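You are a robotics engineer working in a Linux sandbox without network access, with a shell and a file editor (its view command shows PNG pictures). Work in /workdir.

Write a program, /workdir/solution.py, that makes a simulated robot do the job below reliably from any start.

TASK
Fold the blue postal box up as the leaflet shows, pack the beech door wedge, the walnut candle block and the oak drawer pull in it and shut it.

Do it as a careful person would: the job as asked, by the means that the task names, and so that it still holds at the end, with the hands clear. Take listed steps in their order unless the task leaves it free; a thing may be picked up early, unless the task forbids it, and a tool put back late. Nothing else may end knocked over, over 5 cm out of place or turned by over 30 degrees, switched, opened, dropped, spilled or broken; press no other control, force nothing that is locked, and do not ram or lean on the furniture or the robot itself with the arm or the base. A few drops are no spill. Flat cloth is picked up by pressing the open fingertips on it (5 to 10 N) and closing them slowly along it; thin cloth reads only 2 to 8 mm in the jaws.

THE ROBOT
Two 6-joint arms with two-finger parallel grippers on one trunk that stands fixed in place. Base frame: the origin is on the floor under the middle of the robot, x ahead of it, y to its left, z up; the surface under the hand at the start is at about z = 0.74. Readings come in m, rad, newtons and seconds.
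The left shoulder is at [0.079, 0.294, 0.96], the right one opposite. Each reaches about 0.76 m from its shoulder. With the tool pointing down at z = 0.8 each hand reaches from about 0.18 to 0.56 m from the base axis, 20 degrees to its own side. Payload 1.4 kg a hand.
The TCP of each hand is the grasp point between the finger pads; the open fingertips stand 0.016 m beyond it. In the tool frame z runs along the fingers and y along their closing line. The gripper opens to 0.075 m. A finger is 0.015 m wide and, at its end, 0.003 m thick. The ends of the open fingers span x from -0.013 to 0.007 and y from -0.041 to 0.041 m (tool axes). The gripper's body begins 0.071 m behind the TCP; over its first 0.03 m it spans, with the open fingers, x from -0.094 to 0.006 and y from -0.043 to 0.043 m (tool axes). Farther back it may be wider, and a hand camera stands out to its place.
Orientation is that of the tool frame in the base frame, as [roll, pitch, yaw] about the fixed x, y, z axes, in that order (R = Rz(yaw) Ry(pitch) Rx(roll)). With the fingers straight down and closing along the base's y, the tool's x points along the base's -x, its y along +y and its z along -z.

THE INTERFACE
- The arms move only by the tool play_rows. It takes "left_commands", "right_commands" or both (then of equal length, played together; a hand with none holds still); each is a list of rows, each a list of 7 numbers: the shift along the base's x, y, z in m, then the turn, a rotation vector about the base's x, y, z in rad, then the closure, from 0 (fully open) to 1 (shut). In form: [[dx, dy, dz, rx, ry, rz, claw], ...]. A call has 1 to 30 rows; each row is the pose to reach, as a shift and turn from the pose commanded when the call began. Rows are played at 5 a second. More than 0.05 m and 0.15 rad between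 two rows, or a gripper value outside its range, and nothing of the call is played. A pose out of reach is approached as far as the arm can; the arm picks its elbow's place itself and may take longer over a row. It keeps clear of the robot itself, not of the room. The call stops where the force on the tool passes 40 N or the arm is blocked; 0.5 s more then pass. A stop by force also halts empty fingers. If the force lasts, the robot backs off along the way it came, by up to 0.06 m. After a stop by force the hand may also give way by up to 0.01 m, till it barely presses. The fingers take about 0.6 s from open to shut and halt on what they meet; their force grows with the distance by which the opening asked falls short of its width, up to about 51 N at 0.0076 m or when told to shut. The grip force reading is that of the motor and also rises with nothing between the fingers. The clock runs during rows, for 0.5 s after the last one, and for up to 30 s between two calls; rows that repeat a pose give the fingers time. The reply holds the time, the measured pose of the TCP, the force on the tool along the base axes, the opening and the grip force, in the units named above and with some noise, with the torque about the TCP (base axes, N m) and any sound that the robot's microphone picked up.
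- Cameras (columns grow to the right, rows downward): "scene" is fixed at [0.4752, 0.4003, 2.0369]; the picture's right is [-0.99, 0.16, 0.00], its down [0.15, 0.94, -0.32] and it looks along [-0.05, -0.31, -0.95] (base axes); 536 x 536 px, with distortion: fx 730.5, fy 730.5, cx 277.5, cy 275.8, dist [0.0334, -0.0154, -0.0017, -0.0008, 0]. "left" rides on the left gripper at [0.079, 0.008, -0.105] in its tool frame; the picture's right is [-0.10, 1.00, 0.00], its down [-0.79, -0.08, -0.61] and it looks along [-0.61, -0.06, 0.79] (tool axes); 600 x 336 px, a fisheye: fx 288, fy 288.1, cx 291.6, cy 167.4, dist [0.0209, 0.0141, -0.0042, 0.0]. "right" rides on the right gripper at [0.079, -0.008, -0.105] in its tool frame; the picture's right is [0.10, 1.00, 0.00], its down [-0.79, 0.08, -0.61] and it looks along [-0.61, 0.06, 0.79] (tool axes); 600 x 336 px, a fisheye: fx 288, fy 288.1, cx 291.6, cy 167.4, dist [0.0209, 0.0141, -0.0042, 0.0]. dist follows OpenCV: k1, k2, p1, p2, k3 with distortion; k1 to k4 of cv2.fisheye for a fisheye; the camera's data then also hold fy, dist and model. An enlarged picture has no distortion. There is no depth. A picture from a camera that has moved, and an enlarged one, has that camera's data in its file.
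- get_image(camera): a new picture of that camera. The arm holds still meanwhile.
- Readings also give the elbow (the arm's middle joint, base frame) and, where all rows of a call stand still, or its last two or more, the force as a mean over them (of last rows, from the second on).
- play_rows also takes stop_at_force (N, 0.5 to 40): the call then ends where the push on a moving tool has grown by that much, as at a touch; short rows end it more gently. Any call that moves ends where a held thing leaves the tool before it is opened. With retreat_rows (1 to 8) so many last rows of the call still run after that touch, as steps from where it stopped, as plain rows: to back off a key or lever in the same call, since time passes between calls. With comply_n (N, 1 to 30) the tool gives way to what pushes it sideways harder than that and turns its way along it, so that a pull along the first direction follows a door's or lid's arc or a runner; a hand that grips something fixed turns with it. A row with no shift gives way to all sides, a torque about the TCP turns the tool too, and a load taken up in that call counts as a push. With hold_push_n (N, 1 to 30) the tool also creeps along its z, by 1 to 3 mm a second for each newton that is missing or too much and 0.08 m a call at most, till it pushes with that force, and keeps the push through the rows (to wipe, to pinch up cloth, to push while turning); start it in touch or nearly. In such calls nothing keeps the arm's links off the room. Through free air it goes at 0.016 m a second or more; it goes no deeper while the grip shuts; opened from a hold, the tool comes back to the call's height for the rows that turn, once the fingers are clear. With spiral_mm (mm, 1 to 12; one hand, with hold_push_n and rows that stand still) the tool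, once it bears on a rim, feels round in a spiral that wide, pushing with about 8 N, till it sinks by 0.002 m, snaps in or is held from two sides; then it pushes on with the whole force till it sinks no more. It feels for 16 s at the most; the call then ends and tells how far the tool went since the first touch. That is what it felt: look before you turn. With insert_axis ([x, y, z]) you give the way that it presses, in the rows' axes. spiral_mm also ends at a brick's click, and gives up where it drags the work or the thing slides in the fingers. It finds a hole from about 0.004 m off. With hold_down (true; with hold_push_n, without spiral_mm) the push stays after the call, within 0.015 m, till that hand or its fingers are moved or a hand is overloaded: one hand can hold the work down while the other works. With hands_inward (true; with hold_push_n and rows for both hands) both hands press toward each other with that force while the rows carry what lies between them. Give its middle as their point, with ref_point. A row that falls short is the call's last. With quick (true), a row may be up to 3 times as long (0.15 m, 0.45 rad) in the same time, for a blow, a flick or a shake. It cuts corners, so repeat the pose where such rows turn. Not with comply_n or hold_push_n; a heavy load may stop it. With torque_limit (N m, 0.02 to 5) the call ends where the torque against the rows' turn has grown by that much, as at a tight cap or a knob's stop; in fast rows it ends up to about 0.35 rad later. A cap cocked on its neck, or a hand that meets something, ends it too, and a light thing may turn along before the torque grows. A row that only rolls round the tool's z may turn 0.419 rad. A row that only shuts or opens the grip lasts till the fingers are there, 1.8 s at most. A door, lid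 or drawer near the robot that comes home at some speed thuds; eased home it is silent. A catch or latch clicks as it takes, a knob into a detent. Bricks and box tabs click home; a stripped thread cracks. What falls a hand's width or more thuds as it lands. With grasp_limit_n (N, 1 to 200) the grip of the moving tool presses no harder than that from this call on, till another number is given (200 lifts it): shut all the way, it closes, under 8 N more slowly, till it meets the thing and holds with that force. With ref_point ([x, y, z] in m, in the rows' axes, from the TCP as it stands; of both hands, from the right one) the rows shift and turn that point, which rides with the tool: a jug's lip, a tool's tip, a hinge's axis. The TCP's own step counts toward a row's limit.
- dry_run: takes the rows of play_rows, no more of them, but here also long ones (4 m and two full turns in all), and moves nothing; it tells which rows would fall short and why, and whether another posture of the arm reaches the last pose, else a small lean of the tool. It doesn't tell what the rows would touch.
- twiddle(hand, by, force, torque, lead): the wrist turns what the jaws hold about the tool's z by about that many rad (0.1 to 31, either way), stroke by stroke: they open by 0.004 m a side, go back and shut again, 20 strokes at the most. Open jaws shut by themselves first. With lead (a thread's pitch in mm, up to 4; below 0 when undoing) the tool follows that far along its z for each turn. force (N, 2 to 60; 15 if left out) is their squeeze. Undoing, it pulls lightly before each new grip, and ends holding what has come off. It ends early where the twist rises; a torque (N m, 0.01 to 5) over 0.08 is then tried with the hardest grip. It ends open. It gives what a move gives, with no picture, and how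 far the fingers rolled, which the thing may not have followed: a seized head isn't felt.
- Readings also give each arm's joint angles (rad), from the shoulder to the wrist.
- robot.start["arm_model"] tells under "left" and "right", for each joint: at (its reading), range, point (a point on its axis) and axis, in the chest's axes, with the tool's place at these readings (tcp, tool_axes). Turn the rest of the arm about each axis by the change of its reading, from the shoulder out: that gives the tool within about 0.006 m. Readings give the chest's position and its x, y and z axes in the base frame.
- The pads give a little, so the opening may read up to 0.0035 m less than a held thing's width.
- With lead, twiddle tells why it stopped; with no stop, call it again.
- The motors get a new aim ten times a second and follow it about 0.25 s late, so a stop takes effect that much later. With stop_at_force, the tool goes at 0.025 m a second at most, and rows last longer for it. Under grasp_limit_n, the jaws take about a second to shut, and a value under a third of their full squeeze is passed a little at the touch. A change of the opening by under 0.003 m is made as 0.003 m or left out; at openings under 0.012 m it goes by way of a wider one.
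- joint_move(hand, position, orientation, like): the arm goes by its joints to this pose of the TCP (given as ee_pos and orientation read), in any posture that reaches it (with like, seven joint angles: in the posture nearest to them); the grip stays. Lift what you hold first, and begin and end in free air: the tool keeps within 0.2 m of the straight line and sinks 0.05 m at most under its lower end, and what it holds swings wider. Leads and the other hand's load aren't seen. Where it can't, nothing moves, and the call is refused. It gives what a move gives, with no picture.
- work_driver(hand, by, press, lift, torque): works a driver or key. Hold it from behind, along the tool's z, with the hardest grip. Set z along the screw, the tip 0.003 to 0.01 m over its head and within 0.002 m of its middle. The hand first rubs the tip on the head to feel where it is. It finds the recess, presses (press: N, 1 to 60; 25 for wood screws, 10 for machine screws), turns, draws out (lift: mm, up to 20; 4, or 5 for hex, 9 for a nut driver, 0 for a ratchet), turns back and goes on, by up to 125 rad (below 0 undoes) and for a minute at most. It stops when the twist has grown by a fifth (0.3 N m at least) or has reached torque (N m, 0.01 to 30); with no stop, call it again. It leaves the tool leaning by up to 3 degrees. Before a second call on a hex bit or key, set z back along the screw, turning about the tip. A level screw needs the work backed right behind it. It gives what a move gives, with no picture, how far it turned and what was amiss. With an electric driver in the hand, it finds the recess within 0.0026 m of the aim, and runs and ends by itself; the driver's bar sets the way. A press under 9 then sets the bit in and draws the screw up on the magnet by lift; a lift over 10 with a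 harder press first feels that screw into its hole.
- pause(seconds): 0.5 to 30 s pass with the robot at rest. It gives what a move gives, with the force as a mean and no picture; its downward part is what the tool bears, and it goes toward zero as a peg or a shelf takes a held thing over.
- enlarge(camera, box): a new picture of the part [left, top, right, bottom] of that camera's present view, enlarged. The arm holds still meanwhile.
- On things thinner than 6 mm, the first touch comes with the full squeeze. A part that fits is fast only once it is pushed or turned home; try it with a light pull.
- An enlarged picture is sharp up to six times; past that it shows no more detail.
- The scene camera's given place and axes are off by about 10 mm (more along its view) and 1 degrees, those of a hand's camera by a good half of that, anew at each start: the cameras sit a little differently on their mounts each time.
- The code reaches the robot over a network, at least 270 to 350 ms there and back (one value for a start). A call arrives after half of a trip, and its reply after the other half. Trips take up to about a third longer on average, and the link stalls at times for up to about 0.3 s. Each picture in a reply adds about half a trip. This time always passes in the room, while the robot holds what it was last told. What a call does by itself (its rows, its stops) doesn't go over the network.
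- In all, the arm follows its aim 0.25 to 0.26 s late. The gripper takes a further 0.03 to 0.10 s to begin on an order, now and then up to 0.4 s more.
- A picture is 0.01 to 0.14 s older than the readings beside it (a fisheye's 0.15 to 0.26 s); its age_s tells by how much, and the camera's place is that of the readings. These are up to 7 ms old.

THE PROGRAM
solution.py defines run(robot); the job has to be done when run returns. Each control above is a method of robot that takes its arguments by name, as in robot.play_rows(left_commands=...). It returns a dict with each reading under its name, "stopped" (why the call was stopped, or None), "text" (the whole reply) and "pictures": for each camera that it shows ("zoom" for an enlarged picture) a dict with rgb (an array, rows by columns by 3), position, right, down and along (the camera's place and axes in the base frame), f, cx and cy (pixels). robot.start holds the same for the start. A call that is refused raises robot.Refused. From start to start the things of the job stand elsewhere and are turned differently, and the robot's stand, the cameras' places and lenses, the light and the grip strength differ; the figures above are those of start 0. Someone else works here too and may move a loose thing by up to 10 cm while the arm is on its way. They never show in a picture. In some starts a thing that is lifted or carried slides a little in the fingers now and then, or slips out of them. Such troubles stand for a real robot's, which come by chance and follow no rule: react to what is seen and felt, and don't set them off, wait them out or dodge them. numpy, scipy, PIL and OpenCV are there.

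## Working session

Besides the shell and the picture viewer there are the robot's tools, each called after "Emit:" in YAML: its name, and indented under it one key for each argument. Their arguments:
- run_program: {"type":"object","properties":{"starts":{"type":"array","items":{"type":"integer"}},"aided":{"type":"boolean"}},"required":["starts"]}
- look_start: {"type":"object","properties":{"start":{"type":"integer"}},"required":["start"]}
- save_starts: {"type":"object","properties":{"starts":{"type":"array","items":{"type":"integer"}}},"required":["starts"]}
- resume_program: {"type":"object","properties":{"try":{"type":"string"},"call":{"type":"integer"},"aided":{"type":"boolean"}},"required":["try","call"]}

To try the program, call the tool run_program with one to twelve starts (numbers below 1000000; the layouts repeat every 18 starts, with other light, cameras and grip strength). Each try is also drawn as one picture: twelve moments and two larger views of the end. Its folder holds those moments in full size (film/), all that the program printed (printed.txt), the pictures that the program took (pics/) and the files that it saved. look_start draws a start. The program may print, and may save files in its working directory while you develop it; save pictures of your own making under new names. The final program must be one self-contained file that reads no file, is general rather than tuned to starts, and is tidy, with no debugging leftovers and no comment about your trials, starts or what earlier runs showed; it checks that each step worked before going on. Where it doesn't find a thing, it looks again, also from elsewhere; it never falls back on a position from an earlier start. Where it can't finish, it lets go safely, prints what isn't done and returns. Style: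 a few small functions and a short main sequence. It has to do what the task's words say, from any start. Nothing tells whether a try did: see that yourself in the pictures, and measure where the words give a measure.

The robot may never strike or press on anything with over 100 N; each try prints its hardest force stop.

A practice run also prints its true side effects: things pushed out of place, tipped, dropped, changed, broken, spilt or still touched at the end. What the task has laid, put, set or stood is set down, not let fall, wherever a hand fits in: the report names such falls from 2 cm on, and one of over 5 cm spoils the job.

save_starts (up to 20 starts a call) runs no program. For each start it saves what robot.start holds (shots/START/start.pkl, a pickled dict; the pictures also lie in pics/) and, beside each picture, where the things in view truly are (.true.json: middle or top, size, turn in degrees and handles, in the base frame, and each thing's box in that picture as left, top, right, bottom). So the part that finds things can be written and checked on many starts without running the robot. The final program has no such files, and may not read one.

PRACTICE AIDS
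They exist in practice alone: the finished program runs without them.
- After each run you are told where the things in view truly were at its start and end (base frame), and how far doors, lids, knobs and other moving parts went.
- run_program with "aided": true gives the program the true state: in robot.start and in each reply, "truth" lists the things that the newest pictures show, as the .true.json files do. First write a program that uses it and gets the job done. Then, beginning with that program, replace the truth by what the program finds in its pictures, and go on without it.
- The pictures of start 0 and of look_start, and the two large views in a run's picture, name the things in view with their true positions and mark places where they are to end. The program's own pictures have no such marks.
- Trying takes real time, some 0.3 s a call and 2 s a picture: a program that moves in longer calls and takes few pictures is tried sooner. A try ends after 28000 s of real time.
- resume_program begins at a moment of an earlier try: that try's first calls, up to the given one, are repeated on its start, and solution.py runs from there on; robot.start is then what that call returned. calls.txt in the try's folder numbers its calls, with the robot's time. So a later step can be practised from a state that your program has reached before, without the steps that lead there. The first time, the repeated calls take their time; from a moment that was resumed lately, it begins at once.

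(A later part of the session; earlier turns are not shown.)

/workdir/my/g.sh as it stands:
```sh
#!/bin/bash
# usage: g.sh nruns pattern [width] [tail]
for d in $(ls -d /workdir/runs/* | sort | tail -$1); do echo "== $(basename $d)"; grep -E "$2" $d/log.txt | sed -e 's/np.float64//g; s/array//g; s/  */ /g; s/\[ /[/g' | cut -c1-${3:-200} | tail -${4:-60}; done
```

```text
truly, parts that move: blue postal box back wall turns from 90 (shut) to 0 (open) degrees: -0 at the start, -0.6 to 0.9 on the way, -0 at the end; blue postal box lid turns from 90 (shut) to 0 (open) degrees: 0 at the start, -0.2 to 0.3 on the way, 0 at the end; blue postal box right back ear turns from 90 (shut) to 0 (open) degrees: 0 at the start, -8.1 to 157 on the way, 88.5 at the end; blue postal box right lid wing turns from 90 (shut) to 0 (open) degrees: 0 at the start, 0 to 0.1 on the way, 0.1 at the end; blue postal box left back ear turns from 90 (shut) to 0 (open) degrees: 0 at the start, -3.4 to 143 on the way, 82.6 at the end; blue postal box left lid wing turns from 90 (shut) to 0 (open) degrees: 0 at the start, 0 to 0.2 on the way, 0.2 at the end; blue postal box lid flap turns from 90 (shut) to 0 (open) degrees: 0 at the start, 0 to 0.2 on the way, 0.1 at the end; blue postal box right side turns from 90 (shut) to 0 (open) degrees: 0 at the start, 0 to 138.5 on the way, 82.7 at the end

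start 4: the program ran to its end; ended at 480 s after 192 calls; force stops 1, the hardest at 40 N; side effects: none; picture: runs/061_start4/film.png
truly, at the start (base frame, m): blue postal box middle [0.365, 0.217, 0.741], turned -168.0 degrees; beech door wedge middle [0.561, 0.518, 0.754], turned -9.0 degrees; blue postal box inside top [0.365, 0.215, 0.743], turned -168.0 degrees; walnut candle block middle [0.432, 0.48, 0.754], turned -143.0 degrees; oak drawer pull middle [0.32, 0.482, 0.754], turned -32.0 degrees; blue postal box right back ear middle [0.278, 0.088, 0.741], turned to 0.0 degrees (shut 90.0, open 0.0); blue postal box right lid wing middle [0.311, -0.013, 0.741], turned to 0.0 degrees (shut 90.0, open 0.0); blue postal box lid middle [0.41, 0.012, 0.741], turned to 0.0 degrees (shut 90.0, open 0.0); blue postal box back wall middle [0.388, 0.112, 0.741], turned to -0.0 degrees (shut 90.0, open 0.0); blue postal box right side middle [0.255, 0.193, 0.741], turned to -0.0 degrees (shut 90.0, open 0.0); blue postal box lid flap middle [0.43, -0.083, 0.741], turned to 0.0 degrees (shut 90.0, open 0.0); blue postal box inner wall middle [0.33, 0.377, 0.741], turned to -0.0 degrees (shut 90.0, open 0.0); blue postal box left lid wing middle [0.51, 0.031, 0.741], turned to 0.0 degrees (shut 90.0, open 0.0); blue postal box left back ear middle [0.497, 0.136, 0.741], turned to 0.0 degrees (shut 90.0, open 0.0); blue postal box right front ear middle [0.233, 0.298, 0.741], turned to -0.0 degrees (shut 90.0, open 0.0); blue postal box wall top middle [0.336, 0.35, 0.741], turned to -0.0 degrees (shut 90.0, open 0.0)
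truly, at the end (base frame, m): blue postal box middle [0.544, 0.038, 0.742], turned 179.0 degrees; beech door wedge middle [0.561, 0.518, 0.754], turned -9.0 degrees; blue postal box inside top [0.544, 0.036, 0.743], turned 179.0 degrees; walnut candle block middle [0.432, 0.48, 0.754], turned -143.0 degrees; oak drawer pull middle [0.32, 0.482, 0.754], turned -32.0 degrees; blue postal box right front ear middle [0.444, 0.147, 0.761], turned to -1.0 degrees (shut 90.0, open 0.0); blue postal box lid flap middle [0.538, -0.269, 0.741], turned to 0.0 degrees (shut 90.0, open 0.0); blue postal box right lid wing middle [0.438, -0.173, 0.742], turned to 0.1 degrees (shut 90.0, open 0.0)
truly, parts that move: blue postal box right back ear turns from 90 (shut) to 0 (open) degrees: 0 at the start, -1.1 to 0.4 on the way, -1 at the end; blue postal box right lid wing turns from 90 (shut) to 0 (open) degrees: 0 at the start, 0 to 0.1 on the way, 0.1 at the end; blue postal box lid turns from 90 (shut) to 0 (open) degrees: 0 at the start, -0.4 to 0.1 on the way, -0 at the end; blue postal box back wall turns from 90 (shut) to 0 (open) degrees: -0 at the start, -0.1 to 0.4 on the way, 0 at the end; blue postal box right side turns from 90 (shut) to 0 (open) degrees: -0 at the start, -0 to 134.8 on the way, 52.2 at the end; blue postal box lid flap turns from 90 (shut) to 0 (open) degrees: 0 at the start, 0 to 0 on the way, 0 at the end; blue postal box inner wall turns from 90 (shut) to 0 (open) degrees: -0 at the start, -0.1 to -0 on the way, -0 at the end; blue postal box left lid wing turns from 90 (shut) to 0 (open) degrees: 0 at the start, 0 to 0.2 on the way, 0.2 at the end

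start 5: the program ran to its end; ended at 819 s after 383 calls; force stops 11, the hardest at 46 N; side effects: post box inner is still touched; picture: runs/061_start5/film.png
truly, at the start (base frame, m): blue postal box middle [0.333, 0.193, 0.741], turned 178.0 degrees; beech door wedge middle [0.522, 0.565, 0.754], turned 56.0 degrees; blue postal box inside top [0.333, 0.191, 0.743], turned 178.0 degrees; walnut candle block middle [0.455, 0.424, 0.754], turned -74.0 degrees; oak drawer pull middle [0.282, 0.48, 0.754], turned -125.0 degrees; blue postal box right lid wing middle [0.226, -0.017, 0.741], turned to 0.0 degrees (shut 90.0, open 0.0); blue postal box lid middle [0.327, -0.017, 0.741], turned to 0.0 degrees (shut 90.0, open 0.0); blue postal box inner wall middle [0.338, 0.357, 0.741], turned to -0.0 degrees (shut 90.0, open 0.0); blue postal box right back ear middle [0.218, 0.089, 0.741], turned to 0.0 degrees (shut 90.0, open 0.0); blue postal box back wall middle [0.33, 0.085, 0.741], turned to -0.0 degrees (shut 90.0, open 0.0); blue postal box right front ear middle [0.224, 0.303, 0.741], turned to -0.0 degrees (shut 90.0, open 0.0); blue postal box wall top middle [0.337, 0.329, 0.741], turned to -0.0 degrees (shut 90.0, open 0.0); blue postal box front wall middle [0.336, 0.3, 0.741], turned to -0.0 degrees (shut 90.0, open 0.0); blue postal box lid flap middle [0.325, -0.114, 0.741], turned to 0.0 degrees (shut 90.0, open 0.0); blue postal box left lid wing middle [0.429, -0.023, 0.741], turned to 0.0 degrees (shut 90.0, open 0.0); blue postal box right side middle [0.221, 0.196, 0.741], turned to -0.0 degrees (shut 90.0, open 0.0)
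truly, at the end (base frame, m): blue postal box middle [0.404, -0.02, 0.741], turned -173.0 degrees; beech door wedge middle [0.522, 0.565, 0.754], turned 56.0 degrees; blue postal box inside top [0.404, -0.021, 0.743], turned -173.0 degrees; walnut candle block middle [0.455, 0.424, 0.754], turned -74.0 degrees; oak drawer pull middle [0.282, 0.48, 0.754], turned -125.0 degrees; blue postal box inner wall middle [0.395, 0.052, 0.809], turned to 9.7 degrees (shut 90.0, open 0.0); blue postal box wall top middle [0.392, 0.075, 0.792], turned to 64.8 degrees (shut 90.0, open 0.0); blue postal box front wall middle [0.393, 0.069, 0.766], turned to 71.1 degrees (shut 90.0, open 0.0); blue postal box right back ear middle [0.353, -0.106, 0.77], turned to 87.6 degrees (shut 90.0, open 0.0); blue postal box back wall middle [0.417, -0.126, 0.741], turned to 0.0 degrees (shut 90.0, open 0.0); blue postal box right front ear middle [0.335, 0.05, 0.77], turned to 91.3 degrees (shut 90.0, open 0.0); blue postal box left front ear middle [0.454, 0.064, 0.77], turned to 91.4 degrees (shut 90.0, open 0.0); blue postal box left back ear middle [0.474, -0.09, 0.77], turned to 90.9 degrees (shut 90.0, open 0.0); blue postal box lid middle [0.429, -0.228, 0.741], turned to -0.0 degrees (shut 90.0, open 0.0); blue postal box right side middle [0.315, -0.031, 0.767], turned to 83.4 degrees (shut 90.0, open 0.0); blue postal box left side middle [0.493, -0.009, 0.767], turned to 83.8 degrees (shut 90.0, open 0.0)
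truly, parts that move: blue postal box right lid wing turns from 90 (shut) to 0 (open) degrees: 0 at the start, 0 to 0.1 on the way, 0.1 at the end; blue postal box lid turns from 90 (shut) to 0 (open) degrees: 0 at the start, -0.3 to 0.7 on the way, -0 at the end; blue postal box inner wall turns from 90 (shut) to 0 (open) degrees: -0 at the start, -1.5 to 22.8 on the way, 9.7 at the end; blue postal box right back ear turns from 90 (shut) to 0 (open) degrees: 0 at the start, -9.5 to 156.7 on the way, 87.6 at the end; blue postal box back wall turns from 90 (shut) to 0 (open) degrees: -0 at the start, -1 to 0.3 on the way, 0 at the end; blue postal box right front ear turns from 90 (shut) to 0 (open) degrees: -0 at the start, -9.5 to 157 on the way, 91.3 at the end; blue postal box wall top turns from 90 (shut) to 0 (open) degrees: -0 at the start, -0.9 to 96.6 on the way, 64.8 at the end; blue postal box front wall turns from 90 (shut) to 0 (open) degrees: -0 at the start, -0.3 to 93.7 on the way, 71.1 at the end

start 6: the program ran to its end; ended at 1094 s after 482 calls; force stops 0; side effects: none; picture: runs/061_start6/film.png
truly, at the start (base frame, m): blue postal box middle [0.357, -0.019, 0.741], turned 153.0 degrees; beech door wedge middle [0.608, 0.043, 0.754], turned 100.0 degrees; blue postal box inside top [0.356, -0.02, 0.743], turned 153.0 degrees; walnut candle block middle [0.675, -0.045, 0.754], turned 155.0 degrees; oak drawer pull middle [0.562, 0.226, 0.754], turned 47.0 degrees; blue postal box right front ear middle [0.305, 0.128, 0.741], turned to -0.0 degrees (shut 90.0, open 0.0); blue postal box front wall middle [0.405, 0.077, 0.741], turned to -0.0 degrees (shut 90.0, open 0.0); blue postal box wall top middle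 [0.418, 0.103, 0.741], turned to -0.0 degrees (shut 90.0, open 0.0); blue postal box right side middle [0.256, 0.032, 0.741], turned to 0.0 degrees (shut 90.0, open 0.0); blue postal box inner wall middle [0.431, 0.128, 0.741], turned to -0.0 degrees (shut 90.0, open 0.0); blue postal box back wall middle [0.308, -0.115, 0.741], turned to -0.0 degrees (shut 90.0, open 0.0); blue postal box lid middle [0.262, -0.206, 0.741], turned to 0.0 degrees (shut 90.0, open 0.0); blue postal box left back ear middle [0.409, -0.165, 0.741], turned to 0.0 degrees (shut 90.0, open 0.0); blue postal box left lid wing middle [0.352, -0.254, 0.741], turned to 0.0 degrees (shut 90.0, open 0.0); blue postal box right back ear middle [0.209, -0.064, 0.741], turned to 0.0 degrees (shut 90.0, open 0.0); blue postal box right lid wing middle [0.17, -0.163, 0.741], turned to 0.0 degrees (shut 90.0, open 0.0)
truly, at the end (base frame, m): blue postal box middle [0.402, 0.04, 0.742], turned 168.0 degrees; beech door wedge middle [0.608, 0.043, 0.754], turned 100.0 degrees; blue postal box inside top [0.402, 0.039, 0.743], turned 168.0 degrees; walnut candle block middle [0.675, -0.045, 0.754], turned 155.0 degrees; oak drawer pull middle [0.559, 0.232, 0.754], turned 38.0 degrees; blue postal box left lid wing middle [0.455, -0.188, 0.753], turned to 35.4 degrees (shut 90.0, open 0.0); blue postal box lid middle [0.36, -0.165, 0.741], turned to 0.0 degrees (shut 90.0, open 0.0); blue postal box lid flap middle [0.342, -0.254, 0.756], turned to 45.3 degrees (shut 90.0, open 0.0); blue postal box left back ear middle [0.443, -0.053, 0.768], turned to 80.4 degrees (shut 90.0, open 0.0); box leaflet middle [0.547, -0.325, 0.873], turned -130.0 degrees; blue postal box back wall middle [0.381, -0.065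, 0.742], turned to -0.1 degrees (shut 90.0, open 0.0); blue postal box right lid wing middle [0.26, -0.147, 0.742], turned to 0.9 degrees (shut 90.0, open 0.0); blue postal box right back ear middle [0.329, -0.025, 0.767], turned to 88.3 degrees (shut 90.0, open 0.0); blue postal box left side middle [0.487, 0.023, 0.767], turned to 88.8 degrees (shut 90.0, open 0.0); blue postal box right side middle [0.317, 0.058, 0.767], turned to 89.8 degrees (shut 90.0, open 0.0); blue postal box inner wall middle [0.417, 0.114, 0.768], turned to 98.0 degrees (shut 90.0, open 0.0)
truly, parts that move: blue postal box right front ear turns from 90 (shut) to 0 (open) degrees: -0 at the start, -12.7 to 157.6 on the way, 89.6 at the end; blue postal box front wall turns from 90 (shut) to 0 (open) degrees: -0 at the start, -0 to 92.6 on the way, 89.5 at the end; blue postal box wall top turns from 90 (shut) to 0 (open) degrees: -0 at the start, -0.2 to 98.2 on the way, 81.1 at the end; blue postal box right side turns from 90 (shut) to 0 (open) degrees: 0 at the start, 0 to 140.7 on the way, 89.8 at the end; blue postal box inner wall turns from 90 (shut) to 0 (open) degrees: -0 at the start, -0.1 to 108.5 on the way, 98 at the end; blue postal box back wall turns from 90 (shut) to 0 (open) degrees: -0 at the start, -0.2 to 0.3 on the way, -0.1 at the end; blue postal box lid turns from 90 (shut) to 0 (open) degrees: 0 at the start, -0.3 to 0.2 on the way, 0 at the end; blue postal box left back ear turns from 90 (shut) to 0 (open) degrees: 0 at the start, -8.3 to 143 on the way, 80.4 at the end
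.py", line 1530, in nip_up
    nip_once(bench, arm, nip)
    ~~~~~~~~^^^^^^^^^^^^^^^^^
  File "solution.py", line 1521, in nip_once
    bench.look(arm)
    ~~~~~~~~~~^^^^^
  File "solution.py", line 2254, in look_
    T = truth_now(); views, box, guesses, (got, share), secs = _DEV.pop('tracked')
                                                               ~~~~~~~~^^^^^^^^^^^
KeyError: 'tracked'

start 7: the program ran to its end; ended at 813 s after 370 calls; force stops 1, the hardest at 40 N; side effects: post box inner is still touched; picture: runs/061_start7/film.png
truly, at the start (base frame, m): blue postal box middle [0.405, -0.182, 0.741], turned 156.0 degrees; beech door wedge middle [0.664, -0.032, 0.754], turned -19.0 degrees; blue postal box inside top [0.404, -0.184, 0.743], turned 156.0 degrees; walnut candle block middle [0.533, 0.073, 0.754], turned -71.0 degrees; oak drawer pull middle [0.362, 0.104, 0.754], turned -23.0 degrees; blue postal box back wall middle [0.361, -0.28, 0.741], turned to -0.0 degrees (shut 90.0, open 0.0); blue postal box right back ear middle [0.259, -0.234, 0.741], turned to 0.0 degrees (shut 90.0, open 0.0); blue postal box right side middle [0.303, -0.136, 0.741], turned to -0.0 degrees (shut 90.0, open 0.0); blue postal box lid middle [0.319, -0.373, 0.741], turned to -0.0 degrees (shut 90.0, open 0.0); blue postal box right lid wing middle [0.225, -0.334, 0.741], turned to 0.0 degrees (shut 90.0, open 0.0); blue postal box left back ear middle [0.463, -0.326, 0.741], turned to 0.0 degrees (shut 90.0, open 0.0); blue postal box left side middle [0.507, -0.229, 0.741], turned to -0.0 degrees (shut 90.0, open 0.0); blue postal box front wall middle [0.449, -0.085, 0.741], turned to -0.0 degrees (shut 90.0, open 0.0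); blue postal box right front ear middle [0.347, -0.038, 0.741], turned to -0.0 degrees (shut 90.0, open 0.0); blue postal box left lid wing middle [0.41, -0.418, 0.741], turned to 0.0 degrees (shut 90.0, open 0.0); blue postal box wall top middle [0.461, -0.058, 0.741], turned to -0.0 degrees (shut 90.0, open 0.0)
truly, at the end (base frame, m): blue postal box middle [0.439, -0.178, 0.741], turned -169.0 degrees; beech door wedge middle [0.664, -0.032, 0.754], turned -19.0 degrees; blue postal box inside top [0.439, -0.18, 0.743], turned -169.0 degrees; walnut candle block middle [0.533, 0.073, 0.754], turned -71.0 degrees; oak drawer pull middle [0.362, 0.104, 0.754], turned -23.0 degrees; blue postal box inner wall middle [0.422, -0.086, 0.803], turned to 61.4 degrees (shut 90.0, open 0.0); blue postal box wall top middle [0.418, -0.066, 0.785], turned to 32.2 degrees (shut 90.0, open 0.0); blue postal box right back ear middle [0.394, -0.266, 0.77], turned to 91.2 degrees (shut 90.0, open 0.0); blue postal box front wall middle [0.421, -0.082, 0.762], turned to 51.3 degrees (shut 90.0, open 0.0); blue postal box back wall middle [0.459, -0.284, 0.741], turned to 0.0 degrees (shut 90.0, open 0.0); blue postal box right front ear middle [0.366, -0.114, 0.77], turned to 91.8 degrees (shut 90.0, open 0.0); blue postal box left front ear middle [0.484, -0.09, 0.771], turned to 89.4 degrees (shut 90.0, open 0.0); blue postal box left back ear middle [0.514, -0.243, 0.771], turned to 91.0 degrees (shut 90.0, open 0.0); blue postal box right side middle [0.351, -0.195, 0.767], turned to 84.1 degrees (shut 90.0, open 0.0); blue postal box lid middle [0.478, -0.384, 0.741], turned to -0.0 degrees (shut 90.0, open 0.0); blue postal box left side middle [0.528, -0.162, 0.767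], turned to 81.9 degrees (shut 90.0, open 0.0)
truly, parts that move: blue postal box back wall turns from 90 (shut) to 0 (open) degrees: -0 at the start, -0.6 to 2 on the way, 0 at the end; blue postal box right back ear turns from 90 (shut) to 0 (open) degrees: 0 at the start, -12.6 to 157.2 on the way, 91.2 at the end; blue postal box right side turns from 90 (shut) to 0 (open) degrees: -0 at the start, -0 to 140.7 on the way, 84.1 at the end; blue postal box lid turns from 90 (shut) to 0 (open) degrees: -0 at the start, -0.2 to 0.2 on the way, -0 at the end; blue postal box right lid wing turns from 90 (shut) to 0 (open) degrees: 0 at the start, 0 to 0.2 on the way, 0.1 at the end; blue postal box left back ear turns from 90 (shut) to 0 (open) degrees: 0 at the start, -5.2 to 157 on the way, 91 at the end; blue postal box left side turns from 90 (shut) to 0 (open) degrees: -0 at the start, -0 to 137.1 on the way, 81.9 at the end; blue postal box front wall turns from 90 (shut) to 0 (open) degrees: -0 at the start, -0.3 to 91.5 on the way, 51.3 at the end

start 8: the program ran to its end; ended at 441 s after 183 calls; force stops 0; side effects: none; picture: runs/061_start8/film.png
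truly, at the start (base frame, m): blue postal box middle [0.375, -0.195, 0.741], turned 119.0 degrees; beech door wedge middle [0.622, -0.089, 0.754], turned -160.0 degrees; blue postal box inside top [0.374, -0.195, 0.743], turned 119.0 degrees; walnut candle block middle [0.384, 0.106, 0.754], turned -102.0 degrees; oak drawer pull middle [0.486, 0.163, 0.754], turned 137.0 degrees; blue postal box back wall middle [0.281, -0.246, 0.741], turned to -0.0 degrees (shut 90.0, open 0.0); blue postal box right front ear middle [0.415, -0.045, 0.741], turned to -0.0 degrees (shut 90.0, open 0.0); blue postal box right side middle [0.321, -0.096, 0.741], turned to 0.0 degrees (shut 90.0, open 0.0); blue postal box left side middle [0.429, -0.293, 0.741], turned to 0.0 degrees (shut 90.0, open 0.0); blue postal box right back ear middle [0.227, -0.148, 0.741], turned to 0.0 degrees (shut 90.0, open 0.0); blue postal box left back ear middle [0.336, -0.344, 0.741], turned to 0.0 degrees (shut 90.0, open 0.0); blue postal box lid middle [0.192, -0.296, 0.741], turned to 0.0 degrees (shut 90.0, open 0.0); blue postal box front wall middle [0.469, -0.143, 0.741], turned to -0.0 degrees (shut 90.0, open 0.0); blue postal box wall top middle [0.494, -0.129, 0.741], turned to -0.0 degrees (shut 90.0, open 0.0); blue postal box right lid wing middle [0.14, -0.208, 0.741], turned to 0.0 degrees (shut 90.0, open 0.0); blue postal box left lid wing middle [0.238, -0.386, 0.741], turned to 0.0 degrees (shut 90.0, open 0.0)
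truly, at the end (base frame, m): blue postal box middle [0.324, -0.12, 0.742], turned 169.0 degrees; beech door wedge middle [0.622, -0.089, 0.754], turned -160.0 degrees; blue postal box inside top [0.324, -0.122, 0.743], turned 169.0 degrees; walnut candle block middle [0.384, 0.106, 0.754], turned -102.0 degrees; oak drawer pull middle [0.486, 0.163, 0.754], turned 137.0 degrees; blue postal box lid flap middle [0.267, -0.421, 0.742], turned to 0.1 degrees (shut 90.0, open 0.0); blue postal box lid middle [0.285, -0.326, 0.741], turned to 0.1 degrees (shut 90.0, open 0.0); blue postal box right lid wing middle [0.185, -0.31, 0.742], turned to 0.2 degrees (shut 90.0, open 0.0); blue postal box left lid wing middle [0.384, -0.348, 0.742], turned to 0.2 degrees (shut 90.0, open 0.0); blue postal box right back ear middle [0.216, -0.208, 0.767], turned to -0.1 degrees (shut 90.0, open 0.0); blue postal box back wall middle [0.304, -0.225, 0.742], turned to -0.1 degrees (shut 90.0, open 0.0); blue postal box left back ear middle [0.37, -0.208, 0.77], turned to 91.6 degrees (shut 90.0, open 0.0); blue postal box right side middle [0.236, -0.103, 0.767], turned to 82.3 degrees (shut 90.0, open 0.0); blue postal box left side middle [0.412, -0.137, 0.767], turned to 83.1 degrees (shut 90.0, open 0.0)
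truly, parts that move: blue postal box back wall turns from 90 (shut) to 0 (open) degrees: -0 at the start, -1.2 to 0.4 on the way, -0.1 at the end; blue postal box right front ear turns from 90 (shut) to 0 (open) degrees: -0 at the start, -7.4 to 142.1 on the way, 80.5 at the end; blue postal box right side turns from 90 (shut) to 0 (open) degrees: 0 at the start, 0 to 139.8 on the way, 82.3 at the end; blue postal box left side turns from 90 (shut) to 0 (open) degrees: 0 at the start, 0 to 139.2 on the way, 83.1 at the end; blue postal box right back ear turns from 90 (shut) to 0 (open) degrees: 0 at the start, -7.6 to 0.1 on the way, -0.1 at the end; blue postal box left back ear turns from 90 (shut) to 0 (open) degrees: 0 at the start, -9.4 to 157.1 on the way, 91.6 at the end; blue postal box lid turns from 90 (shut) to 0 (open) degrees: 0 at the start, -0.2 to 1.5 on the way, 0.1 at the end; blue postal box front wall turns from 90 (shut) to 0 (open) degrees: -0 at the start, -0.4 to 0.6 on the way, 0 at the end

start 9: the program ran to its end; ended at 805 s after 401 calls; force stops 1, the hardest at 40 N; side effects: none; picture: runs/061_start9/film.png
truly, at the start (base frame, m): blue postal box middle [0.363, -0.183, 0.741], turned -146.0 degrees; beech door wedge middle [0.443, 0.173, 0.754], turned 166.0 degrees; blue postal box inside top [0.364, -0.185, 0.743], turned -146.0 degrees; walnut candle block middle [0.563, -0.005, 0.754], turned -55.0 degrees; oak drawer pull middle [0.343, 0.07, 0.754], turned -169.0 degrees; blue postal box right side middle [0.271, -0.247, 0.741], turned to -0.0 degrees (shut 90.0, open 0.0); blue postal box back wall middle [0.424, -0.272, 0.741], turned to -0.0 degrees (shut 90.0, open 0.0); blue postal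 box front wall middle [0.303, -0.095, 0.741], turned to -0.0 degrees (shut 90.0, open 0.0); blue postal box right back ear middle [0.331, -0.335, 0.741], turned to 0.0 degrees (shut 90.0, open 0.0); blue postal box right front ear middle [0.21, -0.158, 0.741], turned to -0.0 degrees (shut 90.0, open 0.0); blue postal box left front ear middle [0.395, -0.031, 0.741], turned to -0.0 degrees (shut 90.0, open 0.0); blue postal box inner wall middle [0.27, -0.047, 0.741], turned to -0.0 degrees (shut 90.0, open 0.0); blue postal box wall top middle [0.286, -0.071, 0.741], turned to -0.0 degrees (shut 90.0, open 0.0); blue postal box left side middle [0.456, -0.12, 0.741], turned to 0.0 degrees (shut 90.0, open 0.0); blue postal box left back ear middle [0.516, -0.208, 0.741], turned to 0.0 degrees (shut 90.0, open 0.0); blue postal box lid middle [0.482, -0.356, 0.741], turned to 0.0 degrees (shut 90.0, open 0.0)
truly, at the end (base frame, m): blue postal box middle [0.448, -0.144, 0.741], turned -164.0 degrees; beech door wedge middle [0.443, 0.173, 0.754], turned 166.0 degrees; blue postal box inside top [0.449, -0.145, 0.743], turned -164.0 degrees; walnut candle block middle [0.563, -0.005, 0.754], turned -55.0 degrees; oak drawer pull middle [0.343, 0.07, 0.754], turned -169.0 degrees; blue postal box inner wall middle [0.424, -0.062, 0.805], turned to 60.1 degrees (shut 90.0, open 0.0); blue postal box wall top middle [0.418, -0.041, 0.789], turned to 30.2 degrees (shut 90.0, open 0.0); blue postal box right back ear middle [0.412, -0.236, 0.77], turned to 89.5 degrees (shut 90.0, open 0.0); blue postal box back wall middle [0.478, -0.247, 0.741], turned to -0.0 degrees (shut 90.0, open 0.0); blue postal box front wall middle [0.422, -0.053, 0.764], turned to 60.2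 degrees (shut 90.0, open 0.0); blue postal box right front ear middle [0.367, -0.083, 0.77], turned to 84.4 degrees (shut 90.0, open 0.0); blue postal box left front ear middle [0.485, -0.052, 0.771], turned to 90.7 degrees (shut 90.0, open 0.0); blue postal box left back ear middle [0.529, -0.201, 0.771], turned to 91.0 degrees (shut 90.0, open 0.0); blue postal box right side middle [0.362, -0.169, 0.767], turned to 83.8 degrees (shut 90.0, open 0.0); blue postal box lid middle [0.507, -0.345, 0.741], turned to 0.0 degrees (shut 90.0, open 0.0); blue postal box left side middle [0.534, -0.119, 0.767], turned to 82.4 degrees (shut 90.0, open 0.0)
truly, parts that move: blue postal box right side turns from 90 (shut) to 0 (open) degrees: -0 at the start, -0 to 140.4 on the way, 83.8 at the end; blue postal box back wall turns from 90 (shut) to 0 (open) degrees: -0 at the start, -0.3 to 1.4 on the way, -0 at the end; blue postal box front wall turns from 90 (shut) to 0 (open) degrees: -0 at the start, -0.6 to 91.8 on the way, 60.2 at the end; blue postal box right back ear turns from 90 (shut) to 0 (open) degrees: 0 at the start, -9 to 155.6 on the way, 89.5 at the end; blue postal box right front ear turns from 90 (shut) to 0 (open) degrees: -0 at the start, -8.8 to 140.8 on the way, 84.4 at the end; blue postal box left front ear turns from 90 (shut) to 0 (open) degrees: -0 at the start, -5.9 to 155.9 on the way, 90.7 at the end; blue postal box inner wall turns from 90 (shut) to 0 (open) degrees: -0 at the start, -2.1 to 99.2 on the way, 60.1 at the end; blue postal box wall top turns from 90 (shut) to 0 (open) degrees: -0 at the start, -0.1 to 52.1 on the way, 30.2 at the end

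start 10: the program ran to its end; ended at 622 s after 290 calls; force stops 2, the hardest at 41 N; side effects: post box front is still touched; post box inner is still touched; picture: runs/061_start10/film.png
truly, at the start (base frame, m): blue postal box middle [0.39, -0.125, 0.741], turned 150.0 degrees; beech door wedge middle [0.502, 0.155, 0.754], turned 41.0 degrees; blue postal box inside top [0.389, -0.126, 0.743], turned 150.0 degrees; walnut candle block middle [0.701, 0.004, 0.754], turned 159.0 degrees; oak drawer pull middle [0.554, 0.083, 0.754], turned -35.0 degrees; blue postal box back wall middle [0.336, -0.218, 0.741], turned to -0.0 degrees (shut 90.0, open 0.0); blue postal box right back ear middle [0.24, -0.161, 0.741], turned to 0.0 degrees (shut 90.0, open 0.0); blue postal box right side middle [0.293, -0.069, 0.741], turned to 0.0 degrees (shut 90.0, open 0.0); blue postal box left back ear middle [0.434, -0.273, 0.741], turned to 0.0 degrees (shut 90.0, open 0.0); blue postal box left side middle [0.487, -0.181, 0.741], turned to 0.0 degrees (shut 90.0, open 0.0); blue postal box lid middle [0.286, -0.306, 0.741], turned to 0.0 degrees (shut 90.0, open 0.0); blue postal box front wall middle [0.443, -0.032, 0.741], turned to -0.0 degrees (shut 90.0, open 0.0); blue postal box right lid wing middle [0.196, -0.258, 0.741], turned to 0.0 degrees (shut 90.0, open 0.0); blue postal box left lid wing middle [0.372, -0.36, 0.741], turned to 0.0 degrees (shut 90.0, open 0.0); blue postal box wall top middle [0.458, -0.007, 0.741], turned to -0.0 degrees (shut 90.0, open 0.0); blue postal box right front ear middle [0.346, 0.024, 0.741], turned to -0.0 degrees (shut 90.0, open 0.0)
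truly, at the end (base frame, m): blue postal box middle [0.288, -0.426, 0.948], turned -47.0 degrees; beech door wedge middle [0.502, 0.155, 0.754], turned 41.0 degrees; blue postal box inside top [0.29, -0.425, 0.949], turned -47.0 degrees; walnut candle block middle [0.701, 0.004, 0.754], turned 159.0 degrees; oak drawer pull middle [0.554, 0.083, 0.754], turned -35.0 degrees; blue postal box front wall middle [0.255, -0.49, 0.995], turned to 88.9 degrees (shut 90.0, open 0.0); blue postal box inner wall middle [0.265, -0.481, 0.995], turned to 102.4 degrees (shut 90.0, open 0.0); blue postal box wall top middle [0.272, -0.49, 1.017], turned to 63.1 degrees (shut 90.0, open 0.0); blue postal box left front ear middle [0.222, -0.45, 1.021], turned to 89.5 degrees (shut 90.0, open 0.0); blue postal box right front ear middle [0.293, -0.525, 0.968], turned to 89.5 degrees (shut 90.0, open 0.0); blue postal box left side middle [0.249, -0.372, 1.01], turned to 88.1 degrees (shut 90.0, open 0.0); blue postal box right side middle [0.356, -0.485, 0.93], turned to 88.0 degrees (shut 90.0, open 0.0); blue postal box left back ear middle [0.314, -0.328, 0.972], turned to 82.2 degrees (shut 90.0, open 0.0); blue postal box right back ear middle [0.386, -0.404, 0.918], turned to 82.1 degrees (shut 90.0, open 0.0); blue postal box back wall middle [0.349, -0.345, 0.915], turned to -1.6 degrees (shut 90.0, open 0.0); blue postal box lid middle [0.406, -0.267, 0.88], turned to -0.4 degrees (shut 90.0, open 0.0)
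truly, parts that move: blue postal box back wall turns from 90 (shut) to 0 (open) degrees: -0 at the start, -7.8 to 7.4 on the way, -1.6 at the end; blue postal box right back ear turns from 90 (shut) to 0 (open) degrees: 0 at the start, -3.5 to 142.6 on the way, 82.1 at the end; blue postal box right side turns from 90 (shut) to 0 (open) degrees: 0 at the start, 0 to 137.5 on the way, 88 at the end; blue postal box left back ear turns from 90 (shut) to 0 (open) degrees: 0 at the start, -11.3 to 143.1 on the way, 82.2 at the end; blue postal box left side turns from 90 (shut) to 0 (open) degrees: 0 at the start, 0 to 140.1 on the way, 88.1 at the end; blue postal box lid turns from 90 (shut) to 0 (open) degrees: 0 at the start, -0.5 to 13.4 on the way, -0.4 at the end; blue postal box front wall turns from 90 (shut) to 0 (open) degrees: -0 at the start, -0.4 to 91.5 on the way, 88.9 at the end; blue postal box right lid wing turns from 90 (shut) to 0 (open) degrees: 0 at the start, 0 to 0 on the way, 0 at the end

start 12: the program ran to its end; ended at 1180 s after 513 calls; force stops 0; side effects: post box is still touched; picture: runs/061_start12/film.png
truly, at the start (base frame, m): blue postal box middle [0.518, -0.247, 0.741], turned 163.0 degrees; beech door wedge middle [0.759, -0.153, 0.754], turned 9.0 degrees; blue postal box inside top [0.518, -0.249, 0.743], turned 163.0 degrees; walnut candle block middle [0.694, -0.04, 0.754], turned -117.0 degrees; oak drawer pull middle [0.542, 0.056, 0.754], turned -92.0 degrees; blue postal box right side middle [0.411, -0.214, 0.741], turned to 0.0 degrees (shut 90.0, open 0.0); blue postal box right back ear middle [0.379, -0.316, 0.741], turned to 0.0 degrees (shut 90.0, open 0.0); blue postal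 box right front ear middle [0.443, -0.111, 0.741], turned to -0.0 degrees (shut 90.0, open 0.0); blue postal box right lid wing middle [0.358, -0.42, 0.741], turned to 0.0 degrees (shut 90.0, open 0.0); blue postal box back wall middle [0.486, -0.35, 0.741], turned to -0.0 degrees (shut 90.0, open 0.0); blue postal box front wall middle [0.55, -0.145, 0.741], turned to -0.0 degrees (shut 90.0, open 0.0); blue postal box wall top middle [0.559, -0.117, 0.741], turned to -0.0 degrees (shut 90.0, open 0.0); blue postal box lid middle [0.456, -0.447, 0.741], turned to 0.0 degrees (shut 90.0, open 0.0); blue postal box inner wall middle [0.567, -0.09, 0.741], turned to -0.0 degrees (shut 90.0, open 0.0); blue postal box left side middle [0.625, -0.281, 0.741], turned to 0.0 degrees (shut 90.0, open 0.0); blue postal box left back ear middle [0.593, -0.383, 0.741], turned to 0.0 degrees (shut 90.0, open 0.0)
truly, at the end (base frame, m): blue postal box middle [0.438, -0.116, 0.741], turned 163.0 degrees; beech door wedge middle [0.759, -0.153, 0.754], turned 9.0 degrees; blue postal box inside top [0.437, -0.118, 0.743], turned 163.0 degrees; walnut candle block middle [0.694, -0.04, 0.754], turned -117.0 degrees; oak drawer pull middle [0.558, 0.127, 0.754], turned -99.0 degrees; blue postal box right side middle [0.348, -0.089, 0.766], turned to 74.1 degrees (shut 90.0, open 0.0); blue postal box right front ear middle [0.396, -0.027, 0.774], turned to 98.8 degrees (shut 90.0, open 0.0); blue postal box inner wall middle [0.467, -0.022, 0.755], turned to 48.2 degrees (shut 90.0, open 0.0); blue postal box right back ear middle [0.35, -0.175, 0.774], turned to 82.9 degrees (shut 90.0, open 0.0); blue postal box front wall middle [0.468, -0.016, 0.753], turned to 26.2 degrees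 (shut 90.0, open 0.0); blue postal box left front ear middle [0.52, -0.068, 0.773], turned to 105.5 degrees (shut 90.0, open 0.0); blue postal box wall top middle [0.474, 0.002, 0.765], turned to 132.3 degrees (shut 90.0, open 0.0); blue postal box back wall middle [0.406, -0.219, 0.742], turned to 0.1 degrees (shut 90.0, open 0.0); blue postal box left side middle [0.526, -0.144, 0.767], turned to 77.1 degrees (shut 90.0, open 0.0); blue postal box left back ear middle [0.476, -0.21, 0.773], turned to 90.8 degrees (shut 90.0, open 0.0); blue postal box lid flap middle [0.348, -0.407, 0.752], turned to 28.5 degrees (shut 90.0, open 0.0)
truly, parts that move: blue postal box right side turns from 90 (shut) to 0 (open) degrees: 0 at the start, 0 to 138.7 on the way, 74.1 at the end; blue postal box right back ear turns from 90 (shut) to 0 (open) degrees: 0 at the start, -8.5 to 157.6 on the way, 82.9 at the end; blue postal box right front ear turns from 90 (shut) to 0 (open) degrees: -0 at the start, -8.6 to 157.9 on the way, 98.8 at the end; blue postal box right lid wing turns from 90 (shut) to 0 (open) degrees: 0 at the start, 0 to 160.7 on the way, 93.7 at the end; blue postal box back wall turns from 90 (shut) to 0 (open) degrees: -0 at the start, -0.7 to 0.9 on the way, 0.1 at the end; blue postal box front wall turns from 90 (shut) to 0 (open) degrees: -0 at the start, -0.3 to 91.6 on the way, 26.2 at the end; blue postal box wall top turns from 90 (shut) to 0 (open) degrees: -0 at the start, -0.2 to 132.3 on the way, 132.3 at the end; blue postal box lid turns from 90 (shut) to 0 (open) degrees: 0 at the start, -0.5 to 0.2 on the way, -0.1 at the end

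start 13: the program ran to its end; ended at 913 s after 432 calls; force stops 7, the hardest at 44 N; side effects: none; picture: runs/061_start13/film.png
truly, at the start (base frame, m): blue postal box middle [0.347, -0.127, 0.741], turned 121.0 degrees; beech door wedge middle [0.519, 0.201, 0.754], turned 113.0 degrees; blue postal box inside top [0.345, -0.128, 0.743], turned 121.0 degrees; walnut candle block middle [0.481, 0.086, 0.754], turned -85.0 degrees; oak drawer pull middle [0.661, 0.005, 0.754], turned -148.0 degrees; blue postal box back wall middle [0.254, -0.182, 0.741], turned to -0.0 degrees (shut 90.0, open 0.0); blue postal box right side middle [0.29, -0.03, 0.741], turned to 0.0 degrees (shut 90.0, open 0.0); blue postal box right back ear middle [0.198, -0.085, 0.741], turned to 0.0 degrees (shut 90.0, open 0.0); blue postal box left side middle [0.404, -0.224, 0.741], turned to 0.0 degrees (shut 90.0, open 0.0); blue postal box front wall middle [0.439, -0.072, 0.741], turned to -0.0 degrees (shut 90.0, open 0.0); blue postal box left back ear middle [0.312, -0.278, 0.741], turned to 0.0 degrees (shut 90.0, open 0.0); blue postal box right front ear middle [0.382, 0.024, 0.741], turned to -0.0 degrees (shut 90.0, open 0.0); blue postal box wall top middle [0.464, -0.058, 0.741], turned to -0.0 degrees (shut 90.0, open 0.0); blue postal box lid middle [0.167, -0.233, 0.741], turned to 0.0 degrees (shut 90.0, open 0.0); blue postal box left front ear middle [0.496, -0.169, 0.741], turned to -0.0 degrees (shut 90.0, open 0.0); blue postal box right lid wing middle [0.112, -0.147, 0.741], turned to 0.0 degrees (shut 90.0, open 0.0)
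truly, at the end (base frame, m): blue postal box middle [0.411, -0.017, 0.742], turned 39.0 degrees; beech door wedge middle [0.519, 0.201, 0.754], turned 113.0 degrees; blue postal box inside top [0.41, -0.016, 0.743], turned 39.0 degrees; walnut candle block middle [0.491, 0.096, 0.754], turned -81.0 degrees; oak drawer pull middle [0.671, 0.011, 0.754], turned -155.0 degrees; blue postal box right back ear middle [0.407, 0.086, 0.771], turned to 80.5 degrees (shut 90.0, open 0.0); blue postal box inner wall middle [0.492, -0.118, 0.781], turned to 73.2 degrees (shut 90.0, open 0.0); blue postal box left front ear middle [0.414, -0.119, 0.771], turned to 82.7 degrees (shut 90.0, open 0.0); blue postal box back wall middle [0.343, 0.066, 0.742], turned to -0.0 degrees (shut 90.0, open 0.0); blue postal box front wall middle [0.477, -0.1, 0.747], turned to 13.1 degrees (shut 90.0, open 0.0); blue postal box right front ear middle [0.507, -0.039, 0.771], turned to 91.3 degrees (shut 90.0, open 0.0); blue postal box wall top middle [0.495, -0.122, 0.755], turned to 21.7 degrees (shut 90.0, open 0.0); blue postal box lid middle [0.28, 0.146, 0.741], turned to 0.0 degrees (shut 90.0, open 0.0); blue postal box left back ear middle [0.31, 0.009, 0.771], turned to 78.4 degrees (shut 90.0, open 0.0); blue postal box right lid wing middle [0.357, 0.212, 0.742], turned to 0.6 degrees (shut 90.0, open 0.0); blue postal box left side middle [0.341, -0.074, 0.767], turned to 82.3 degrees (shut 90.0, open 0.0)
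truly, parts that move: blue postal box back wall turns from 90 (shut) to 0 (open) degrees: -0 at the start, -5.9 to 5.2 on the way, -0 at the end; blue postal box right side turns from 90 (shut) to 0 (open) degrees: 0 at the start, 0 to 137.9 on the way, 82 at the end; blue postal box right back ear turns from 90 (shut) to 0 (open) degrees: 0 at the start, -5.1 to 140.8 on the way, 80.5 at the end; blue postal box left side turns from 90 (shut) to 0 (open) degrees: 0 at the start, 0 to 137.8 on the way, 82.3 at the end; blue postal box front wall turns from 90 (shut) to 0 (open) degrees: -0 at the start, -1.6 to 91.6 on the way, 13.1 at the end; blue postal box left back ear turns from 90 (shut) to 0 (open) degrees: 0 at the start, -6.6 to 144.7 on the way, 78.4 at the end; blue postal box right front ear turns from 90 (shut) to 0 (open) degrees: -0 at the start, -5 to 156.9 on the way, 91.3 at the end; blue postal box wall top turns from 90 (shut) to 0 (open) degrees: -0 at the start, -4.4 to 94.6 on the way, 21.7 at the end
```

```bash
cd /workdir; my/g.sh 12 'CHECKPOINT [1-9]|FAIL|PRINT' 150 7 | sed -e 's/ call [0-9]* real [0-9]*//; s/backE[+-]=[-0-9?]* //g; s/wing[+-]=[-0-9?]* //g'
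```

```text
== 061_start1
[256 600s] CHECKPOINT 2 side+=84 frontE+=91 side-=86? frontE-=91 box=(407, 36, 156.0, 0)
[284 653s] CHECKPOINT 3 front=30 rim=19 inner=1 side+=84 frontE+=91 side-=86 frontE-=91 box=(409, 37, 156.0, 0)
[312 712s] PRINT the inner wall's tabs don't click home
[361 810s] PRINT the inner wall's tabs don't click home
[392 867s] PRINT the inner wall's tabs don't click home
[425 926s] PRINT the inner wall's tabs don't click home
[425 926s] FAILED rolling the inner wall in
== 061_start10
[199 451s] CHECKPOINT 2 side+=81? frontE+=90 side-=84 frontE-=83 box=(414, -33, 81.0, 0)
[231 509s] CHECKPOINT 3 front=30 rim=22 inner=1 side+=81 frontE+=90 side-=83 frontE-=83 box=(450, -35, 58.0, 0)
[276 601s] PRINT the inner wall's tabs don't click home
[284 615s] PRINT the box isn't to be seen
[287 618s] PRINT the box isn't to be seen
[290 621s] PRINT the box isn't to be seen
[290 621s] FAILED rolling the inner wall in
== 061_start12
[377 857s] CHECKPOINT 4 front=25 rim=130 inner=50 side+=76? frontE+=101 side-=75? frontE-=99 box=(427, -212, 17
[457 1049s] CHECKPOINT 5 front=26? rim=132? inner=48? flap=37 side+=74 frontE+=99 side-=77 fr
[468 1074s] PRINT the back wall doesn't come up
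[483 1109s] PRINT the back wall doesn't come up
[498 1144s] PRINT the back wall doesn't come up
[513 1178s] PRINT the back wall doesn't come up
[513 1178s] FAILED folding the back wall up
== 061_start13
[261 576s] PRINT the hands have no room
[295 641s] CHECKPOINT 3 front=27 rim=28 inner=1 side+=82 frontE+=90 side-=82 frontE-=83 box=(422, -36, 63.0, 0)
[341 734s] PRINT the inner wall's tabs don't click home
[380 812s] PRINT the inner wall's tabs don't click home
[407 865s] PRINT the inner wall's tabs don't click home
[432 912s] PRINT the inner wall's tabs don't click home
[432 912s] FAILED rolling the inner wall in
== 061_start2
[218 561s] CHECKPOINT 2 flap=1? side+=83? frontE+=87 side-=80 frontE-=90 box=(393, -35, 180.0, 0)
[239 599s] CHECKPOINT 3 front=30 rim=16 inner=1 flap=1? side+=83 frontE+=87 side-=80 frontE-=90 box=(39
[271 652s] PRINT the inner wall's tabs don't click home
[310 720s] PRINT the inner wall's tabs don't click home
[335 765s] PRINT the inner wall's tabs don't click home
[358 807s] PRINT the inner wall's tabs don't click home
[358 807s] FAILED rolling the inner wall in
== 061_start3
[199 467s] CHECKPOINT 2 side+=83? frontE+=90 side-=80 frontE-=90 box=(399, -28, -175.0, 0)
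[220 504s] CHECKPOINT 3 front=29 rim=15 inner=1 side+=83 frontE+=90 side-=80 frontE-=90 box=(400, -27, -175.0, 0
[251 554s] PRINT the inner wall's tabs don't click home
[280 606s] PRINT the inner wall's tabs don't click home
[303 649s] PRINT the inner wall's tabs don't click home
[326 692s] PRINT the inner wall's tabs don't click home
[326 692s] FAILED rolling the inner wall in
== 061_start4
[182 463s] PRINT a hand can't reach
[188 473s] PRINT the hands have no room
[190 476s] PRINT the hands have no room
[192 479s] PRINT the hands have no room
[192 479s] FAILED folding the side walls up
== 061_start5
[205 515s] CHECKPOINT 2 side+=83 frontE+=88 side-=78 frontE-=91 box=(385, 27, -170.0, 0)
[231 565s] CHECKPOINT 3 front=32 rim=3 inner=1 side+=83 frontE+=88 side-=78 frontE-=91 box=(385, 27, -170.0, 0)
[263 619s] PRINT the inner wall's tabs don't click home
[301 682s] PRINT the inner wall's tabs don't click home
[341 749s] PRINT the inner wall's tabs don't click home
[383 817s] PRINT the inner wall's tabs don't click home
[383 817s] FAILED rolling the inner wall in
== 061_start6
[138 332s] CHECKPOINT 1 side+=84 frontE+=1 side-=82 box=(423, 38, 153.0, 0)
[198 481s] CHECKPOINT 2 side+=84? frontE+=92 side-=80 frontE-=91 box=(364, 4, 165.0, 0)
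[218 524s] CHECKPOINT 3 front=34 rim=4 inner=1 side+=84 frontE+=92 side-=80 frontE-=91 box=(364, 4, 165.0, 0)
[242 573s] CHECKPOINT 4 front=90 rim=81 inner=98 side+=89 frontE+=90 side-=89 frontE-=90 box=(364, 5, 165.0, 0)
 if not attempt(B, step): log('FAILED', what); return False
== 061_start7
[200 496s] CHECKPOINT 2 side+=84 frontE+=91 side-=82 frontE-=89 box=(434, -177, -167.0, 0)
[239 572s] CHECKPOINT 3 front=30 rim=22 inner=1 side+=84 frontE+=91 side-=82 frontE-=89 box=(434, -176, -167.0, 
[269 626s] PRINT the inner wall's tabs don't click home
[299 684s] PRINT a hand can't reach
[331 744s] PRINT a hand can't reach
[370 812s] PRINT the inner wall's tabs don't click home
[370 812s] FAILED rolling the inner wall in
== 061_start8
[122 289s] CHECKPOINT 1 side+=82 side-=83 box=(364, -176, 122.0, 0)
[172 415s] PRINT the hands have no room
[179 432s] PRINT the hands have no room
[181 436s] PRINT the hands have no room
[183 440s] PRINT the hands have no room
[183 440s] FAILED folding the ears in
== 061_start9
[233 509s] CHECKPOINT 2 side+=84 frontE+=78 side-=82 frontE-=88 box=(444, -142, -162.0, 0)
[261 559s] CHECKPOINT 3 front=29 rim=24 inner=1 side+=80 frontE+=82 side-=82 frontE-=88 box=(444, -142, -162.0, 
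[293 613s] PRINT the inner wall's tabs don't click home
[331 678s] PRINT the inner wall's tabs don't click home
[362 737s] PRINT a hand can't reach
[401 804s] PRINT the inner wall's tabs don't click home
[401 804s] FAILED rolling the inner wall in
```

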